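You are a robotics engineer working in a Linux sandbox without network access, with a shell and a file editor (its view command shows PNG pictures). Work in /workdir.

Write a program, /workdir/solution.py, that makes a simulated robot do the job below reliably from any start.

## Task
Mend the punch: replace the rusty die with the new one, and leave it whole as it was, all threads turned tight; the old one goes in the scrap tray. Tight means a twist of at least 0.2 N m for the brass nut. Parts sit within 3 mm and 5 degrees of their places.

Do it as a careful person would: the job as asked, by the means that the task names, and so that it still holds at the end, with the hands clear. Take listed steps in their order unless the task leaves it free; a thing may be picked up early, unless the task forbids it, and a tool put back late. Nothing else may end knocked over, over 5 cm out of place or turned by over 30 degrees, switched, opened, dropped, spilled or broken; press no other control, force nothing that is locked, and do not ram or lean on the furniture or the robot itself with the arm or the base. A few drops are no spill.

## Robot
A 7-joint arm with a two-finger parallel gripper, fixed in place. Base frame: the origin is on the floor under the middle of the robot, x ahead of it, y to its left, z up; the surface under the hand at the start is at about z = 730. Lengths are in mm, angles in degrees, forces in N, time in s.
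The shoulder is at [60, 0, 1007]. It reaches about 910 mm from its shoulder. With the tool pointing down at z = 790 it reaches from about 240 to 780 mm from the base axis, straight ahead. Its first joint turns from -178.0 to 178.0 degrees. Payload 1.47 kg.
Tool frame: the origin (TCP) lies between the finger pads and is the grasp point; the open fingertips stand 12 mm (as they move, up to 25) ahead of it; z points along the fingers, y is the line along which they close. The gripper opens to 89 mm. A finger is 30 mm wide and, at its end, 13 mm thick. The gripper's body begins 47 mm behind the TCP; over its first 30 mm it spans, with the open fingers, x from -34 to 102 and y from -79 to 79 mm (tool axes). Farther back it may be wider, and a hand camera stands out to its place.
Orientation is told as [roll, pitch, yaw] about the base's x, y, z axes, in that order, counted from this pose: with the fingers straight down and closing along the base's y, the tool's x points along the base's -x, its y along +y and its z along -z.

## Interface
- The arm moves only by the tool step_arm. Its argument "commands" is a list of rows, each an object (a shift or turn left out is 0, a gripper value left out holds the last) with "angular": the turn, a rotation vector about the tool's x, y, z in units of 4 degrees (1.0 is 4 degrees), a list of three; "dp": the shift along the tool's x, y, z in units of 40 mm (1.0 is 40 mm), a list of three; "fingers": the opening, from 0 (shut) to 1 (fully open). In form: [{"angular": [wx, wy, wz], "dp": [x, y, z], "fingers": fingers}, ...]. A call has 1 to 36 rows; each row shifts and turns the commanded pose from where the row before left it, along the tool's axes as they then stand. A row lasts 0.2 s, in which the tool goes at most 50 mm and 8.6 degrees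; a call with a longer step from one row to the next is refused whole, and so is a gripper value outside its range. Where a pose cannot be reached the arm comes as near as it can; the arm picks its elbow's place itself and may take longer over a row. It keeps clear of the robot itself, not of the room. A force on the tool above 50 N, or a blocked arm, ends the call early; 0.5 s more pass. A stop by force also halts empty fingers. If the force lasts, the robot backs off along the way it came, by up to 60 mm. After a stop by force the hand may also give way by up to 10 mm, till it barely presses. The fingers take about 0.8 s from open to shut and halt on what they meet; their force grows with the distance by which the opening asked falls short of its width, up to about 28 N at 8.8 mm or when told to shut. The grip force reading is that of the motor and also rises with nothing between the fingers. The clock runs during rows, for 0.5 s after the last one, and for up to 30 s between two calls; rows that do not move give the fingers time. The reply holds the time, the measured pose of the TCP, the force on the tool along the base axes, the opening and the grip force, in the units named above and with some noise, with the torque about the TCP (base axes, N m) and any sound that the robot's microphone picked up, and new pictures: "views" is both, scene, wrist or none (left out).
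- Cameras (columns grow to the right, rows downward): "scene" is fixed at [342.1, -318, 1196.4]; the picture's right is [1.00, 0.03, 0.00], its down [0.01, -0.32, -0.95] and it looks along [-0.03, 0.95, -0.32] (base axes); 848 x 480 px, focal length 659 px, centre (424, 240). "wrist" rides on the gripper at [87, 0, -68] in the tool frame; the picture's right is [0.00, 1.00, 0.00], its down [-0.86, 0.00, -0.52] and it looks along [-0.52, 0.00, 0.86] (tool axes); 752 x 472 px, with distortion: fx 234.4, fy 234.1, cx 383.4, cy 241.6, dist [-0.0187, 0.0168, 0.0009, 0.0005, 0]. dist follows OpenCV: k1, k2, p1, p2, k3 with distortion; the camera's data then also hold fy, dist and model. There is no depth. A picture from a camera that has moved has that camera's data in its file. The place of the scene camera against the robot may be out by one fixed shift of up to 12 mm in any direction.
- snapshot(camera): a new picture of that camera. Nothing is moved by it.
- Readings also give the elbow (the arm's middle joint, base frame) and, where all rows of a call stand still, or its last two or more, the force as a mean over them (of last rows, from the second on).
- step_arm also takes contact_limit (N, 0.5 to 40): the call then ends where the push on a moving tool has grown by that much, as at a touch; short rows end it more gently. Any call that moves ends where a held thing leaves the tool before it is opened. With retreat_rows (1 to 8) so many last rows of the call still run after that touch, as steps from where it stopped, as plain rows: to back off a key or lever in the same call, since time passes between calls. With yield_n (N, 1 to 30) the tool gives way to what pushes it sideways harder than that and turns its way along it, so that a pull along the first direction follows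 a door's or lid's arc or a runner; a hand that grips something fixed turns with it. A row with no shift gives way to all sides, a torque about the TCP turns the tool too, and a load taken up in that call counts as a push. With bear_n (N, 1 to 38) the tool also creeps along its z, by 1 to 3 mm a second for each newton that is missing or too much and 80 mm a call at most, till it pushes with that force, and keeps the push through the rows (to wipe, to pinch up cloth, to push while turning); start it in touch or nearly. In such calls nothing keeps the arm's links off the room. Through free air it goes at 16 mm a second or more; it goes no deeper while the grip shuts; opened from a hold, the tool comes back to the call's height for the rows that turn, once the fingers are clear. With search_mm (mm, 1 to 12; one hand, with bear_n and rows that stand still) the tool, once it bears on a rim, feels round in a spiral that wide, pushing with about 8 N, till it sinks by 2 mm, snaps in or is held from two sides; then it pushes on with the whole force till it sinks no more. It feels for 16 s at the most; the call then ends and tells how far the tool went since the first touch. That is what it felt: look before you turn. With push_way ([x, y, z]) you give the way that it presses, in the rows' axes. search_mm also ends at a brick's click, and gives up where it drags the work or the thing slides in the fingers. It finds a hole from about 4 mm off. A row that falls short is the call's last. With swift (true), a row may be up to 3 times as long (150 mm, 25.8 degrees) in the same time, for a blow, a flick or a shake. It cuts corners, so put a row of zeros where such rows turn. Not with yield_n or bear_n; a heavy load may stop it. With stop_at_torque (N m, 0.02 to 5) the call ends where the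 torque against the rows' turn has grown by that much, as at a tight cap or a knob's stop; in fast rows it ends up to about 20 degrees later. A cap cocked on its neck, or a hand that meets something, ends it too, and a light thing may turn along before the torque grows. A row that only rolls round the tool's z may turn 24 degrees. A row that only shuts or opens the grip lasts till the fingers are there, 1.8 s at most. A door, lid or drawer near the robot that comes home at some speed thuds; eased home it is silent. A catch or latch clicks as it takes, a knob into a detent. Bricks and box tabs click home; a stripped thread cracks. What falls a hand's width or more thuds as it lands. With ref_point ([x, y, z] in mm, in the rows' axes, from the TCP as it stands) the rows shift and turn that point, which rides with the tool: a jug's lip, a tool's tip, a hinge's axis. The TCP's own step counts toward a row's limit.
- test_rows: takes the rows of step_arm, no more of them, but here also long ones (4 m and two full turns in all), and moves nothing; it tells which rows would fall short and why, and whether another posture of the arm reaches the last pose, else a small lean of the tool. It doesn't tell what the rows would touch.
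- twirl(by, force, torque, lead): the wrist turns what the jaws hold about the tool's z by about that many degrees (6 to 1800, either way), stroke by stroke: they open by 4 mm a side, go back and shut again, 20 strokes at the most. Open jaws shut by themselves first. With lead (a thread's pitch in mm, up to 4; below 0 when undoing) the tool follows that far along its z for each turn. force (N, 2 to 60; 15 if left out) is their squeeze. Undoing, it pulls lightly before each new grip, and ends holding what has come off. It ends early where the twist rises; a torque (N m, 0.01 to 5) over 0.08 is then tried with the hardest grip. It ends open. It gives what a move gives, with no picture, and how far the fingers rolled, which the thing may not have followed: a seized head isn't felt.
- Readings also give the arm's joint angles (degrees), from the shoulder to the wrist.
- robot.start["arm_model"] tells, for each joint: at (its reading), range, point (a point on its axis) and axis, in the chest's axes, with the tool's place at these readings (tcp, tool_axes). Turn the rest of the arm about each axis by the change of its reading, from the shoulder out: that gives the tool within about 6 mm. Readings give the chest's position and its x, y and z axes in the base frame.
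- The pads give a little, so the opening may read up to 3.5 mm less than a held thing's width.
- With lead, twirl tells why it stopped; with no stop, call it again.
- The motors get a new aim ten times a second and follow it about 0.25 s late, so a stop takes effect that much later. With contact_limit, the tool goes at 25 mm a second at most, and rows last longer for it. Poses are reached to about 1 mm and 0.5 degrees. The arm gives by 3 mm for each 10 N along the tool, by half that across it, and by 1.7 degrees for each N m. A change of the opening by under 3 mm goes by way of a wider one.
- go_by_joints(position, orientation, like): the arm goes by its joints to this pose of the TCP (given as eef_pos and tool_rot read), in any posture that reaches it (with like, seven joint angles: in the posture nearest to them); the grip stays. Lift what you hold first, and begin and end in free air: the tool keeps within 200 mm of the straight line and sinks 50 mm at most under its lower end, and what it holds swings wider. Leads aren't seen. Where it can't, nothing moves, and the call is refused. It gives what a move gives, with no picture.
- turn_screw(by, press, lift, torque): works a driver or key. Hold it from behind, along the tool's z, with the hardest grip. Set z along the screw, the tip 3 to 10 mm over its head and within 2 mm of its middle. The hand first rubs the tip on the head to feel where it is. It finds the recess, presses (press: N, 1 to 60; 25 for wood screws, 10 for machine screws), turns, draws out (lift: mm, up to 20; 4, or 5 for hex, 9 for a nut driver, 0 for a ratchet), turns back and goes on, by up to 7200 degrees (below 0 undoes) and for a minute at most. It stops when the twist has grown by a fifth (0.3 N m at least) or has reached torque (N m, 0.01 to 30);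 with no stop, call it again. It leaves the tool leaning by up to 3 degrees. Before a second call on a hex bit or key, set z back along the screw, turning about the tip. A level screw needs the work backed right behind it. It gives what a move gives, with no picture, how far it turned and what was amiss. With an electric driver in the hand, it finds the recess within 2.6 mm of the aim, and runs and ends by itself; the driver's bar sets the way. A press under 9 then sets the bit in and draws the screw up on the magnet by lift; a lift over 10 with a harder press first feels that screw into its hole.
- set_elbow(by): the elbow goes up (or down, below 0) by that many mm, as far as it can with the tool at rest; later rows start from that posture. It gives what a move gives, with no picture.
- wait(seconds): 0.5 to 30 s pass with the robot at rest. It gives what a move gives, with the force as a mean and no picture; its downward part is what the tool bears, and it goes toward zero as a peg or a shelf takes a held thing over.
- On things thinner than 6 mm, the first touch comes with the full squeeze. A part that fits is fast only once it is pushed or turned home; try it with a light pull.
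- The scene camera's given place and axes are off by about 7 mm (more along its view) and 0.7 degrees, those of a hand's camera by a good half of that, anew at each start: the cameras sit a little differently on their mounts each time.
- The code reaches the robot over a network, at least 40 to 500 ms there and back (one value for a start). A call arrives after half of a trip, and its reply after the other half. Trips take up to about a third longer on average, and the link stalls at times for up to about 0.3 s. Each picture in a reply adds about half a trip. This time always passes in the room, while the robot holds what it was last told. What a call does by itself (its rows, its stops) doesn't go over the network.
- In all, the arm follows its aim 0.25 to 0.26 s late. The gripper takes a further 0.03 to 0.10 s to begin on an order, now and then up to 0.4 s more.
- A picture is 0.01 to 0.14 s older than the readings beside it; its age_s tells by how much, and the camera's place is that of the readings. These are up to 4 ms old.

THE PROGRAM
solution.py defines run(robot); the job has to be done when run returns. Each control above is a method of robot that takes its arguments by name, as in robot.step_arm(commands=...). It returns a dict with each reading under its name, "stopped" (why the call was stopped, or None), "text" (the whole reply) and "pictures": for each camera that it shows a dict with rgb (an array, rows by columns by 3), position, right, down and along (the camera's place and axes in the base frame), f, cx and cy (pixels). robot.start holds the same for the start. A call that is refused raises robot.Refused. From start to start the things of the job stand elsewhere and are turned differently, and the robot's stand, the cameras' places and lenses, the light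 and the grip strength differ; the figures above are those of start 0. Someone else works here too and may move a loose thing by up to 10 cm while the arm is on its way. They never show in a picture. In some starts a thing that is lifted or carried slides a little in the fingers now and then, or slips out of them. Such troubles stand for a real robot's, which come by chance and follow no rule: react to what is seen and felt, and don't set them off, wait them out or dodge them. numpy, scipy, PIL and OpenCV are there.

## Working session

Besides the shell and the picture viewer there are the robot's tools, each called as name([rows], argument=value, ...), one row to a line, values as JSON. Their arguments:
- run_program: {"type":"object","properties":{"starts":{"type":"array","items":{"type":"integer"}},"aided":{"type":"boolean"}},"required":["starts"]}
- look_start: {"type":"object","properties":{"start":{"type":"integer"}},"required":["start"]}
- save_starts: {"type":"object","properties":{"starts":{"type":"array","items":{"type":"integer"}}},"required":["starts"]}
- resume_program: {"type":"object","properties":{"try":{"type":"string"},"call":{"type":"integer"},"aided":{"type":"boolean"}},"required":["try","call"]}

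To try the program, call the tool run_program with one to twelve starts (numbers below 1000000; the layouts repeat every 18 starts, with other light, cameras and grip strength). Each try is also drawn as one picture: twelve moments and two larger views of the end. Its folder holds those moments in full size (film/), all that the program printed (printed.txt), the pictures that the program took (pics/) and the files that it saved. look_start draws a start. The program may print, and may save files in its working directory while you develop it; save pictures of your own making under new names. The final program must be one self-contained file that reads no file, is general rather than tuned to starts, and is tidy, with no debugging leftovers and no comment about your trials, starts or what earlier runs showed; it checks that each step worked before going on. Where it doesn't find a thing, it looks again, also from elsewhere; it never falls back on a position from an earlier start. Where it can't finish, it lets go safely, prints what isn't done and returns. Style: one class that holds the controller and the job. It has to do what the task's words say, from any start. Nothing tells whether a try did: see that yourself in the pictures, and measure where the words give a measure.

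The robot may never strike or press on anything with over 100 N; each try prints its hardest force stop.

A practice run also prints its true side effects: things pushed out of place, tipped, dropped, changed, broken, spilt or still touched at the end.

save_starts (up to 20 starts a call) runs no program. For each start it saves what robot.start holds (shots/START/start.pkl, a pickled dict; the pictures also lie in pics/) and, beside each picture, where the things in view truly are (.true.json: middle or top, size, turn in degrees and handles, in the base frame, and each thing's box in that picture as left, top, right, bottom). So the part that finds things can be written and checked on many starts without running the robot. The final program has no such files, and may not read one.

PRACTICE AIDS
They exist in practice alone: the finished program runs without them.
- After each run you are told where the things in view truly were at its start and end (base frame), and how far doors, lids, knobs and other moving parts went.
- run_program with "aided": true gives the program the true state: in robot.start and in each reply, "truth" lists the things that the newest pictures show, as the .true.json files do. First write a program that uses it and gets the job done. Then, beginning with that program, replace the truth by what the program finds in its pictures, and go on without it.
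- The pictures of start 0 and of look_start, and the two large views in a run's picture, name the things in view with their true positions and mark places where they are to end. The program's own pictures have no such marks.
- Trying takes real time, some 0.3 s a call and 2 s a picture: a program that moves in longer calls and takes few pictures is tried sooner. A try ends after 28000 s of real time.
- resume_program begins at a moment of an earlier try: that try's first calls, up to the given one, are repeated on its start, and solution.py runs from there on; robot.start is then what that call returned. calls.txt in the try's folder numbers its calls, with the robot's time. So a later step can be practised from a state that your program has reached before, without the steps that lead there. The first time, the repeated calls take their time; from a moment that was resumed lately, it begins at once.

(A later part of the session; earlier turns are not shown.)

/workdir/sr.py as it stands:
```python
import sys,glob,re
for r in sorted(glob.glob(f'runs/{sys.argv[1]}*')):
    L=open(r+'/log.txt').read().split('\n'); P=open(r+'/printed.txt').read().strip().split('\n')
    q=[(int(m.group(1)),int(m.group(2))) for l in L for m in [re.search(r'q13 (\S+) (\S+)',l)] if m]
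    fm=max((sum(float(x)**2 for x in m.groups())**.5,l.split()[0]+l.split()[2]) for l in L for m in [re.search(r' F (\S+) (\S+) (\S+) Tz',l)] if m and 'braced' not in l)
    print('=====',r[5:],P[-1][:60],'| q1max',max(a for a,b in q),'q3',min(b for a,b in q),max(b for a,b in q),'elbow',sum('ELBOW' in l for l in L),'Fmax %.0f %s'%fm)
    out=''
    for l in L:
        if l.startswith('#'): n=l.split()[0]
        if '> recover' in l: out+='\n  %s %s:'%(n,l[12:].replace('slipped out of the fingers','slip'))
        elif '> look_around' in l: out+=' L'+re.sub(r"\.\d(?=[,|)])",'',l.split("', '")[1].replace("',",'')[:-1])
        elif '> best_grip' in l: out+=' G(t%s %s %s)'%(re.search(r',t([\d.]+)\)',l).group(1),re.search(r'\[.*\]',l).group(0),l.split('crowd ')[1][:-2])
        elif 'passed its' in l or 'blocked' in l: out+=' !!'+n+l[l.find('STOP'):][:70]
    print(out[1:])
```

run_program(starts=[0,1,2,3,5,9,11,13,14,15,16,17], aided=true)

```text
start 0: the program ran to its end; ended at 648 s after 354 calls; force stops 0; side effects: none; picture: runs/040_start0/film.png
truly, at the start (base frame, mm): die middle [464.0, 469.0, 739.0], turned -152.0 degrees; stripper pad middle [304.0, 431.0, 777.0], turned -45.0 degrees; punch head middle [304.0, 431.0, 795.0], turned -45.0 degrees; brass nut middle [269.0, 467.0, 803.0], turned -45.0 degrees; brass nut middle [339.0, 396.0, 803.0], turned -45.0 degrees; rusty die middle [304.0, 431.0, 761.0], turned -45.0 degrees; scrap tray top [205.0, 686.0, 734.0], turned -45.0 degrees
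truly, at the end (base frame, mm): die middle [304.0, 431.0, 761.0], turned -44.0 degrees; stripper pad middle [304.0, 431.0, 777.0], turned -45.0 degrees; punch head middle [304.0, 431.0, 795.0], turned -45.0 degrees; brass nut middle [170.0, 425.0, 737.0], turned -171.0 degrees; brass nut middle [424.0, 310.0, 737.0], turned -169.0 degrees; rusty die middle [205.0, 689.0, 743.0], turned 45.0 degrees; scrap tray top [205.0, 686.0, 734.0], turned -45.0 degrees; scrap tray middle [205.0, 686.0, 745.0], turned -45.0 degrees; leaflet middle [579.0, 583.0, 863.0], turned -47.0 degrees
Trying again: the pad slipped out of the fingers.
Trying again: the head slipped out of the fingers.
The punch has its new die, and the rusty one is in the scrap tray.

start 1: the program ran to its end; ended at 1127 s after 463 calls; force stops 0; side effects: none; picture: runs/040_start1/film.png
truly, at the start (base frame, mm): die middle [387.0, 403.0, 739.0], turned 139.0 degrees; stripper pad middle [198.0, 537.0, 777.0], turned -45.0 degrees; punch head middle [198.0, 537.0, 795.0], turned -45.0 degrees; brass nut middle [163.0, 573.0, 803.0], turned -45.0 degrees; brass nut middle [233.0, 502.0, 803.0], turned -45.0 degrees; rusty die middle [198.0, 537.0, 761.0], turned -45.0 degrees; scrap tray top [302.0, 623.0, 734.0], turned -130.0 degrees; scrap tray middle [302.0, 623.0, 745.0], turned -130.0 degrees
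truly, at the end (base frame, mm): die middle [198.0, 537.0, 761.0], turned -45.0 degrees; stripper pad middle [198.0, 537.0, 777.0], turned -45.0 degrees; punch head middle [197.0, 537.0, 795.0], turned -45.0 degrees; brass nut middle [37.0, 599.0, 737.0], turned -168.0 degrees; brass nut middle [177.0, 418.0, 737.0], turned -142.0 degrees; rusty die middle [300.0, 623.0, 743.0], turned -40.0 degrees; scrap tray top [301.0, 623.0, 734.0], turned -130.0 degrees; scrap tray middle [301.0, 623.0, 745.0], turned -130.0 degrees; leaflet middle [482.0, 773.0, 863.0], turned -40.0 degrees
Trying again: the head slipped out of the fingers.
Trying again: the head slipped out of the fingers.
Trying again: the rusty die slipped out of the fingers.
The punch has its new die, and the rusty one is in the scrap tray.

start 2: the program ran to its end; ended at 925 s after 485 calls; force stops 0; side effects: none; picture: runs/040_start2/film.png
truly, at the start (base frame, mm): die middle [340.0, 408.0, 739.0], turned -115.0 degrees; stripper pad middle [163.0, 502.0, 777.0], turned -45.0 degrees; punch head middle [163.0, 502.0, 795.0], turned -45.0 degrees; brass nut middle [127.0, 537.0, 803.0], turned -45.0 degrees; brass nut middle [198.0, 467.0, 803.0], turned -45.0 degrees; rusty die middle [163.0, 502.0, 761.0], turned -45.0 degrees; scrap tray top [63.0, 757.0, 734.0], turned -45.0 degrees
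truly, at the end (base frame, mm): die middle [163.0, 502.0, 761.0], turned -45.0 degrees; stripper pad middle [162.0, 503.0, 777.0], turned -45.0 degrees; punch head middle [163.0, 502.0, 795.0], turned -45.0 degrees; brass nut middle [74.0, 630.0, 737.0], turned -171.0 degrees; brass nut middle [127.0, 398.0, 737.0], turned -168.0 degrees; rusty die middle [63.0, 759.0, 743.0], turned -135.0 degrees; scrap tray top [63.0, 757.0, 734.0], turned -45.0 degrees; scrap tray middle [63.0, 757.0, 745.0], turned -45.0 degrees; leaflet middle [416.0, 669.0, 863.0], turned -56.0 degrees
Trying again: the head slipped out of the fingers.
Trying again: the head slipped out of the fingers.
Trying again: the pad slipped out of the fingers.
Trying again: the new die slipped out of the fingers.
Trying again: the new die slipped out of the fingers.
The punch has its new die, and the rusty one is in the scrap tray.

start 3: the program ran to its end; ended at 1213 s after 588 calls; force stops 0; side effects: none; picture: runs/040_start3/film.png
truly, at the start (base frame, mm): die middle [529.0, 530.0, 739.0], turned -103.0 degrees; stripper pad middle [339.0, 537.0, 777.0], turned -45.0 degrees; punch head middle [339.0, 537.0, 795.0], turned -45.0 degrees; brass nut middle [304.0, 573.0, 803.0], turned -45.0 degrees; brass nut middle [375.0, 502.0, 803.0], turned -45.0 degrees; rusty die middle [339.0, 537.0, 761.0], turned -45.0 degrees; scrap tray top [240.0, 792.0, 734.0], turned -45.0 degrees
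truly, at the end (base frame, mm): die middle [339.0, 538.0, 761.0], turned -45.0 degrees; stripper pad middle [340.0, 538.0, 777.0], turned -45.0 degrees; punch head middle [339.0, 537.0, 795.0], turned -45.0 degrees; brass nut middle [227.0, 508.0, 737.0], turned -175.0 degrees; brass nut middle [455.0, 416.0, 737.0], turned 171.0 degrees; rusty die middle [244.0, 809.0, 743.0], turned -137.0 degrees; scrap tray top [240.0, 792.0, 734.0], turned -45.0 degrees; scrap tray middle [240.0, 792.0, 745.0], turned -45.0 degrees; leaflet middle [496.0, 851.0, 863.0], turned -58.0 degrees
Trying again: the pad slipped out of the fingers.
Trying again: the pad slipped out of the fingers.
Trying again: the rusty die slipped out of the fingers.
Trying again: the rusty die slipped out of the fingers.
Trying again: the new die slipped out of the fingers.
Trying again: the new die slipped out of the fingers.
The punch has its new die, and the rusty one is in the scrap tray.

start 5: the program ran to its end; ended at 641 s after 322 calls; force stops 0; side effects: none; picture: runs/040_start5/film.png
truly, at the start (base frame, mm): die middle [519.0, 403.0, 739.0], turned 50.0 degrees; stripper pad middle [304.0, 431.0, 777.0], turned -45.0 degrees; punch head middle [304.0, 431.0, 795.0], turned -45.0 degrees; brass nut middle [269.0, 467.0, 803.0], turned -45.0 degrees; brass nut middle [339.0, 396.0, 803.0], turned -45.0 degrees; rusty die middle [304.0, 431.0, 761.0], turned -45.0 degrees; scrap tray top [205.0, 686.0, 734.0], turned -45.0 degrees
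truly, at the end (base frame, mm): die middle [304.0, 431.0, 761.0], turned -45.0 degrees; stripper pad middle [304.0, 432.0, 777.0], turned -45.0 degrees; punch head middle [304.0, 431.0, 795.0], turned -45.0 degrees; brass nut middle [184.0, 411.0, 737.0], turned -173.0 degrees; brass nut middle [423.0, 311.0, 737.0], turned -158.0 degrees; rusty die middle [206.0, 687.0, 743.0], turned 45.0 degrees; scrap tray top [205.0, 686.0, 734.0], turned -45.0 degrees; scrap tray middle [205.0, 686.0, 745.0], turned -45.0 degrees; leaflet middle [596.0, 634.0, 863.0], turned -41.0 degrees
Trying again: the pad slipped out of the fingers.
The punch has its new die, and the rusty one is in the scrap tray.

start 9: the program ran to its end; ended at 989 s after 493 calls; force stops 0; side effects: none; picture: runs/040_start9/film.png
truly, at the start (base frame, mm): die middle [528.0, 102.0, 739.0], turned -151.0 degrees; stripper pad middle [420.0, 290.0, 777.0], turned -90.0 degrees; punch head middle [420.0, 290.0, 795.0], turned -90.0 degrees; brass nut middle [420.0, 340.0, 803.0], turned -90.0 degrees; brass nut middle [420.0, 240.0, 803.0], turned -90.0 degrees; rusty die middle [420.0, 290.0, 761.0], turned -90.0 degrees; scrap tray top [558.0, 238.0, 734.0], turned -174.0 degrees; scrap tray middle [558.0, 238.0, 745.0], turned -174.0 degrees; leaflet middle [775.0, 332.0, 863.0], turned -86.0 degrees
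truly, at the end (base frame, mm): die middle [420.0, 290.0, 761.0], turned -90.0 degrees; stripper pad middle [420.0, 289.0, 777.0], turned -90.0 degrees; punch head middle [420.0, 290.0, 795.0], turned -90.0 degrees; brass nut middle [419.0, 460.0, 737.0], turned 134.0 degrees; brass nut middle [319.0, 219.0, 737.0], turned 105.0 degrees; rusty die middle [559.0, 239.0, 743.0], turned -84.0 degrees; scrap tray top [558.0, 238.0, 734.0], turned -174.0 degrees; scrap tray middle [558.0, 238.0, 745.0], turned -174.0 degrees; leaflet middle [775.0, 332.0, 863.0], turned -86.0 degrees
Trying again: the head slipped out of the fingers.
Trying again: the head slipped out of the fingers.
Trying again: the pad slipped out of the fingers.
Trying again: the rusty die slipped out of the fingers.
Trying again: the rusty die slipped out of the fingers.
The punch has its new die, and the rusty one is in the scrap tray.

start 11: the program ran to its end; ended at 813 s after 434 calls; force stops 0; side effects: none; picture: runs/040_start11/film.png
truly, at the start (base frame, mm): die middle [401.0, 348.0, 739.0], turned 166.0 degrees; stripper pad middle [304.0, 502.0, 777.0], turned -45.0 degrees; punch head middle [304.0, 502.0, 795.0], turned -45.0 degrees; brass nut middle [269.0, 537.0, 803.0], turned -45.0 degrees; brass nut middle [339.0, 467.0, 803.0], turned -45.0 degrees; rusty die middle [304.0, 502.0, 761.0], turned -45.0 degrees; scrap tray top [205.0, 757.0, 734.0], turned -45.0 degrees
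truly, at the end (base frame, mm): die middle [401.0, 348.0, 739.0], turned 166.0 degrees; stripper pad middle [537.0, 267.0, 737.0], turned 135.0 degrees; punch head middle [127.0, 594.0, 752.0], turned -45.0 degrees; brass nut middle [198.0, 467.0, 737.0], turned 178.0 degrees; brass nut middle [276.0, 389.0, 737.0], turned 156.0 degrees; rusty die middle [184.0, 751.0, 743.0], turned 50.0 degrees; scrap tray top [205.0, 756.0, 734.0], turned -45.0 degrees; scrap tray middle [205.0, 756.0, 745.0], turned -45.0 degrees; leaflet middle [554.0, 746.0, 863.0], turned -52.0 degrees
Trying again: the head slipped out of the fingers.
Trying again: the head slipped out of the fingers.
Trying again: the pad slipped out of the fingers.
Trying again: the rusty die slipped out of the fingers.
Trying again: the rusty die slipped out of the fingers.
Stopped: the rusty die is not to be seen. Not done: scrapping the rusty die, fitting the new die, fitting the pad, fitting the head.

start 13: the program ran to its end; ended at 952 s after 514 calls; force stops 0; side effects: none; picture: runs/040_start13/film.png
truly, at the start (base frame, mm): die middle [350.0, 172.0, 739.0], turned 73.0 degrees; stripper pad middle [269.0, 396.0, 777.0], turned -45.0 degrees; punch head middle [269.0, 396.0, 795.0], turned -45.0 degrees; brass nut middle [233.0, 431.0, 803.0], turned -45.0 degrees; brass nut middle [304.0, 361.0, 803.0], turned -45.0 degrees; rusty die middle [269.0, 396.0, 761.0], turned -45.0 degrees; scrap tray top [170.0, 651.0, 734.0], turned -45.0 degrees; scrap tray middle [170.0, 651.0, 745.0], turned -45.0 degrees
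truly, at the end (base frame, mm): die middle [269.0, 395.0, 761.0], turned -45.0 degrees; stripper pad middle [268.0, 395.0, 777.0], turned -45.0 degrees; punch head middle [269.0, 396.0, 795.0], turned -45.0 degrees; brass nut middle [135.0, 389.0, 737.0], turned -173.0 degrees; brass nut middle [395.0, 281.0, 737.0], turned 179.0 degrees; rusty die middle [168.0, 651.0, 743.0], turned 45.0 degrees; scrap tray top [170.0, 651.0, 734.0], turned -45.0 degrees; scrap tray middle [170.0, 651.0, 745.0], turned -45.0 degrees; leaflet middle [448.0, 719.0, 863.0], turned -52.0 degrees
Trying again: the head slipped out of the fingers.
Trying again: the head slipped out of the fingers.
Trying again: the pad slipped out of the fingers.
Trying again: the pad slipped out of the fingers.
Trying again: the pad slipped out of the fingers.
The punch has its new die, and the rusty one is in the scrap tray.

start 14: the program ran to its end; ended at 668 s after 374 calls; force stops 0; side effects: none; picture: runs/040_start14/film.png
truly, at the start (base frame, mm): die middle [497.0, 460.0, 739.0], turned -28.0 degrees; stripper pad middle [304.0, 502.0, 777.0], turned -45.0 degrees; punch head middle [304.0, 502.0, 795.0], turned -45.0 degrees; brass nut middle [269.0, 537.0, 803.0], turned -45.0 degrees; brass nut middle [339.0, 467.0, 803.0], turned -45.0 degrees; rusty die middle [304.0, 502.0, 761.0], turned -45.0 degrees; scrap tray top [205.0, 757.0, 734.0], turned -45.0 degrees
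truly, at the end (base frame, mm): die middle [304.0, 502.0, 761.0], turned -45.0 degrees; stripper pad middle [304.0, 502.0, 777.0], turned -45.0 degrees; punch head middle [304.0, 503.0, 795.0], turned -45.0 degrees; brass nut middle [135.0, 573.0, 737.0], turned -92.0 degrees; brass nut middle [424.0, 382.0, 737.0], turned -149.0 degrees; rusty die middle [207.0, 763.0, 743.0], turned 44.0 degrees; scrap tray top [205.0, 757.0, 734.0], turned -45.0 degrees; scrap tray middle [205.0, 757.0, 745.0], turned -45.0 degrees; leaflet middle [544.0, 705.0, 863.0], turned -52.0 degrees
Trying again: the nut slipped out of the fingers.
Trying again: the pad slipped out of the fingers.
The punch has its new die, and the rusty one is in the scrap tray.

start 15: the program ran to its end; ended at 836 s after 422 calls; force stops 0; side effects: none; picture: runs/040_start15/film.png
truly, at the start (base frame, mm): die middle [382.0, 280.0, 739.0], turned -155.0 degrees; stripper pad middle [233.0, 502.0, 777.0], turned -45.0 degrees; punch head middle [233.0, 502.0, 795.0], turned -45.0 degrees; brass nut middle [198.0, 537.0, 803.0], turned -45.0 degrees; brass nut middle [269.0, 467.0, 803.0], turned -45.0 degrees; rusty die middle [233.0, 502.0, 761.0], turned -45.0 degrees; scrap tray top [134.0, 757.0, 734.0], turned -45.0 degrees; leaflet middle [542.0, 706.0, 863.0], turned -40.0 degrees
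truly, at the end (base frame, mm): die middle [233.0, 502.0, 761.0], turned -45.0 degrees; stripper pad middle [233.0, 502.0, 777.0], turned -45.0 degrees; punch head middle [234.0, 502.0, 795.0], turned -45.0 degrees; brass nut middle [99.0, 607.0, 737.0], turned -169.0 degrees; brass nut middle [339.0, 396.0, 737.0], turned -158.0 degrees; rusty die middle [135.0, 761.0, 743.0], turned -135.0 degrees; scrap tray top [135.0, 759.0, 734.0], turned -45.0 degrees; scrap tray middle [135.0, 759.0, 745.0], turned -45.0 degrees; leaflet middle [542.0, 706.0, 863.0], turned -40.0 degrees
Trying again: the nut slipped out of the fingers.
Trying again: the rusty die slipped out of the fingers.
Trying again: the fingers missed the pad.
Trying again: the pad slipped out of the fingers.
Trying again: the head slipped out of the fingers.
The punch has its new die, and the rusty one is in the scrap tray.

start 16: the program ran to its end; ended at 969 s after 451 calls; force stops 0; side effects: none; picture: runs/040_start16/film.png
truly, at the start (base frame, mm): die middle [488.0, -33.0, 739.0], turned 80.0 degrees; stripper pad middle [420.0, 190.0, 777.0], turned -90.0 degrees; punch head middle [420.0, 190.0, 795.0], turned -90.0 degrees; brass nut middle [420.0, 240.0, 803.0], turned -90.0 degrees; brass nut middle [420.0, 140.0, 803.0], turned -90.0 degrees; rusty die middle [420.0, 190.0, 761.0], turned -90.0 degrees; scrap tray top [530.0, 440.0, 734.0], turned -90.0 degrees; scrap tray middle [530.0, 440.0, 745.0], turned -90.0 degrees; leaflet middle [651.0, 90.0, 863.0], turned -85.0 degrees
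truly, at the end (base frame, mm): die middle [420.0, 189.0, 761.0], turned -90.0 degrees; stripper pad middle [420.0, 190.0, 777.0], turned -90.0 degrees; punch head middle [420.0, 189.0, 795.0], turned -90.0 degrees; brass nut middle [320.0, 260.0, 737.0], turned 144.0 degrees; brass nut middle [426.0, -14.0, 737.0], turned -180.0 degrees; rusty die middle [531.0, 441.0, 743.0], turned 1.0 degrees; scrap tray top [536.0, 440.0, 734.0], turned -90.0 degrees; leaflet middle [651.0, 90.0, 863.0], turned -85.0 degrees; scrap tray middle [536.0, 440.0, 745.0], turned -90.0 degrees
Trying again: the pad slipped out of the fingers.
Trying again: the pad slipped out of the fingers.
Trying again: the pad slipped out of the fingers.
Trying again: the rusty die slipped out of the fingers.
Trying again: the new die slipped out of the fingers.
The punch has its new die, and the rusty one is in the scrap tray.

start 17: the program ran to its end; ended at 733 s after 318 calls; force stops 0; side effects: none; picture: runs/040_start17/film.png
truly, at the start (base frame, mm): die middle [594.0, 463.0, 739.0], turned -118.0 degrees; stripper pad middle [269.0, 537.0, 777.0], turned -45.0 degrees; punch head middle [269.0, 537.0, 795.0], turned -45.0 degrees; brass nut middle [233.0, 573.0, 803.0], turned -45.0 degrees; brass nut middle [304.0, 502.0, 803.0], turned -45.0 degrees; rusty die middle [269.0, 537.0, 761.0], turned -45.0 degrees; scrap tray top [170.0, 792.0, 734.0], turned -45.0 degrees
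truly, at the end (base frame, mm): die middle [594.0, 463.0, 739.0], turned -118.0 degrees; stripper pad middle [269.0, 537.0, 779.0], turned -45.0 degrees; punch head middle [258.0, 337.0, 752.0], turned -21.0 degrees; brass nut middle [155.0, 510.0, 737.0], turned -178.0 degrees; brass nut middle [424.0, 381.0, 737.0], turned 153.0 degrees; rusty die middle [269.0, 538.0, 761.0], turned -45.0 degrees; scrap tray top [170.0, 792.0, 734.0], turned -45.0 degrees; scrap tray middle [170.0, 792.0, 745.0], turned -45.0 degrees; leaflet middle [461.0, 815.0, 863.0], turned -30.0 degrees
Trying again: the nut slipped out of the fingers.
Trying again: the head slipped out of the fingers.
Stopped: the head is not to be seen. Not done: taking off the head, taking off the pad, scrapping the rusty die, fitting the new die, fitting the pad, fitting the head.
```

```bash
cd /workdir && python sr.py 040
```

```text
===== 040_start0 The punch has its new die, and the rusty one is in the scrap | q1max 96 q3 -34 59 elbow 2 Fmax 5 #80take_off.unscrew
  #225 the pad slip: L(219,-65,-1|2,t0) 0.93
  #328 the head slip: L(-200,-31,-1|1,t0) 0.94
===== 040_start1 The punch has its new die, and the rusty one is in the scrap | q1max 108 q3 -43 81 elbow 6 Fmax 6 #166take_off.unscrew
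  #212 the head slip: L(0,1,42|-0,t1) 0.89 G(t1.7 [0.0, 0.3] 0.0)
  #233 the head slip: L(-0,0,42|-0,t1) 0.88 G(t1.2 [0.0, 0.2] 0.0) L(209,-78,-1|0,t0) 0.89
  #314 the rusty die slip: L(12,110,29|4,t101) 0.49 L(16,107,27|1,t93) 0.5 L(12,110,29|3,t101) 0.49 L(15,106,33|-174,t103) 0.4 L(13,106,28|4,t90) 0.76 G(t8.1 [13.4, 68.0] 0.0) L(362,-9,-1|59,t1) 0.96
===== 040_start11 Stopped: the rusty die is not to be seen. Not done: scrappin | q1max 108 q3 -74 62 elbow 4 Fmax 4 #21take_off.feel_top
  #241 the head slip: L(-0,0,42|-0,t1) 0.92
  #262 the head slip: L(-0,0,42|-0,t1) 0.93
  #301 the pad slip: L(59,-1,27|1,t23) 0.82 G(t0.4 [0.0, -23.3] 0.0) L(327,4,-0|120,t0) 0.88
  #365 the rusty die slip: L(4,8,28|0,t0) 0.87
  #391 the rusty die slip: L(-9,0,25|2,t7) 0.0 L(-5,-0,25|1,t12) 0.0 L(2,0,22|-2,t11) 0.0 L(0,-0,24|-0,t5) 0.0
===== 040_start13 The punch has its new die, and the rusty one is in the scrap | q1max 90 q3 -28 84 elbow 5 Fmax 6 #185take_off.unscrew
  #245 the head slip: L(0,0,42|0,t1) 0.93
  #269 the head slip: L(-191,-18,-0|-4,t1) 0.94
  #311 the pad slip: L(186,2,11|-4,t11) 0.91 G(t0.8 [0.0, -10.8] 0.0) L(298,12,-0|120,t0) 0.93
  #360 the pad slip: L(300,0,-0|175,t0) 0.91
  #438 the pad slip: L(131,0,-0|-91,t0) 0.91 G(t8.8 [0.0, 8.8] 3.0) L(312,3,-0|150,t0) 0.94
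===== 040_start14 The punch has its new die, and the rusty one is in the scrap | q1max 106 q3 -56 51 elbow 3 Fmax 6 #69take_off.loosen
  #119 the nut slip: L(-62,-60,0|45,t6) 0.92 G(t25.7 [0.0, 25.7] 0.0) L(-168,-71,-0|-46,t5) 0.91
  #331 the pad slip: L(286,3,-1|1,t0) 0.9
===== 040_start15 The punch has its new die, and the rusty one is in the scrap | q1max 111 q3 -33 60 elbow 2 Fmax 4 #21take_off.feel_top
  #190 the nut slip: L(120,-3,-0|-46,t4) 0.89
  #253 the rusty die slip: L(-294,-23,-1|-142,t1) 0.94
  #310 the fingers missed the pad: L(-182,-67,-1|0,t0) 0.9 G(t0.4 [0.0, 0.4] 0.0) L(-306,-50,-1|150,t0) 0.89
  #358 the pad slip: L(-14,-0,79|7,t0) 0.84
  #396 the head slip: L(131,-97,-1|-1,t1) 0.91
===== 040_start16 The punch has its new die, and the rusty one is in the scrap | q1max 65 q3 -45 80 elbow 6 Fmax 8 #73take_off.unscrew
  #220 the pad slip: L(-0,-0,39|0,t0) 0.9
  #240 the pad slip: L(0,0,39|0,t0) 0.91
  #263 the pad slip: L(-0,-0,39|-0,t0) 0.91
  #302 the rusty die slip: L(-261,19,-0|86,t0) 0.8
  #347 the new die slip: L(155,-17,-0|52,t0) 0.94 L(155,-17,-0|52,t0) 0.97 G(t0.4 [0.0, 0.4] 0.0) L(356,-6,-1|-150,t0) 0.93
===== 040_start17 Stopped: the head is not to be seen. Not done: taking off th | q1max 100 q3 -55 60 elbow 5 Fmax 4 #132take_off.feel_top
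  #195 the nut slip: L(225,1,14|161,t176) 0.79 L(225,1,14|-109,t179) 0.8 G(t25.0 [30.0, 64.2] 0.0) L(217,-0,-0|73,t0) 0.94
  #266 the head slip: L(143,-171,43|-154,t155) 0.29 L(-60,-54,74|166,t98) 0.24 L(143,-170,21|24,t91) 0.83 L(73,-49,71|130,t97) 0.22 L(-92,-162,29|174,t108) 0.1
===== 040_start2 The punch has its new die, and the rusty one is in the scrap | q1max 128 q3 -58 65 elbow 8 Fmax 5 #79take_off.loosen
  #215 the head slip: L(-0,0,42|0,t1) 0.93
  #237 the head slip: L(-0,0,42|-0,t0) 0.94
  #276 the pad slip: L(-112,-84,-1|-0,t0) 0.92
  #336 the new die slip: L(134,-59,8|87,t22) 0.92 L(133,-59,8|87,t21) 0.95 G(t0.4 [0.0, -21.1] 0.0) L(337,-50,-0|-89,t0) 0.94
  #396 the new die slip: L(292,-43,6|-43,t16) 0.91 G(t0.4 [0.0, -16.1] 0.0) L(343,-40,-0|-89,t0) 0.93
===== 040_start3 The punch has its new die, and the rusty one is in the scrap | q1max 101 q3 -56 54 elbow 10 Fmax 6 #80take_off.unscrew
  #262 the pad slip: L(-0,-0,39|-0,t0) 0.93
  #283 the pad slip: L(-0,-0,39|0,t0) 0.94
  #322 the rusty die slip: L(-9,-1,26|8,t7) 0.86 G(t17.3 [0.0, 9.4] 0.0) L(290,11,-1|-119,t0) 0.96
  #374 the rusty die slip: L(-56,6,24|-94,t11) 0.92 G(t0.9 [0.0, -11.1] 0.0) L(292,11,-1|150,t1) 0.96
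  #448 the new die slip: L(12,-118,29|-48,t90) 0.72 G(t25.0 [0.0, 65.7] 0.0) L(334,3,-1|150,t0) 0.96
  #498 the new die slip: L(178,5,11|-105,t17) 0.91 G(t12.3 [0.0, -12.4] 0.0) L(291,13,-1|-119,t0) 0.96
===== 040_start5 The punch has its new die, and the rusty one is in the scrap | q1max 65 q3 -3 56 elbow 3 Fmax 9 #108take_off.unscrew
  #222 the pad slip: L(-0,0,39|0,t0) 0.91
===== 040_start9 The punch has its new die, and the rusty one is in the scrap | q1max 80 q3 -47 67 elbow 13 Fmax 6 #187take_off.unscrew
  #246 the head slip: L(0,0,42|0,t0) 0.92
  #267 the head slip: L(-0,0,42|0,t0) 0.94
  #305 the pad slip: L(-0,-0,39|0,t0) 0.88
  #346 the rusty die slip: L(7,-2,25|7,t7) 0.84 G(t8.2 [0.0, -1.1] 0.0) L(342,-60,-0|-30,t0) 0.96
  #402 the rusty die slip: L(346,-70,-0|-17,t0) 0.93
```

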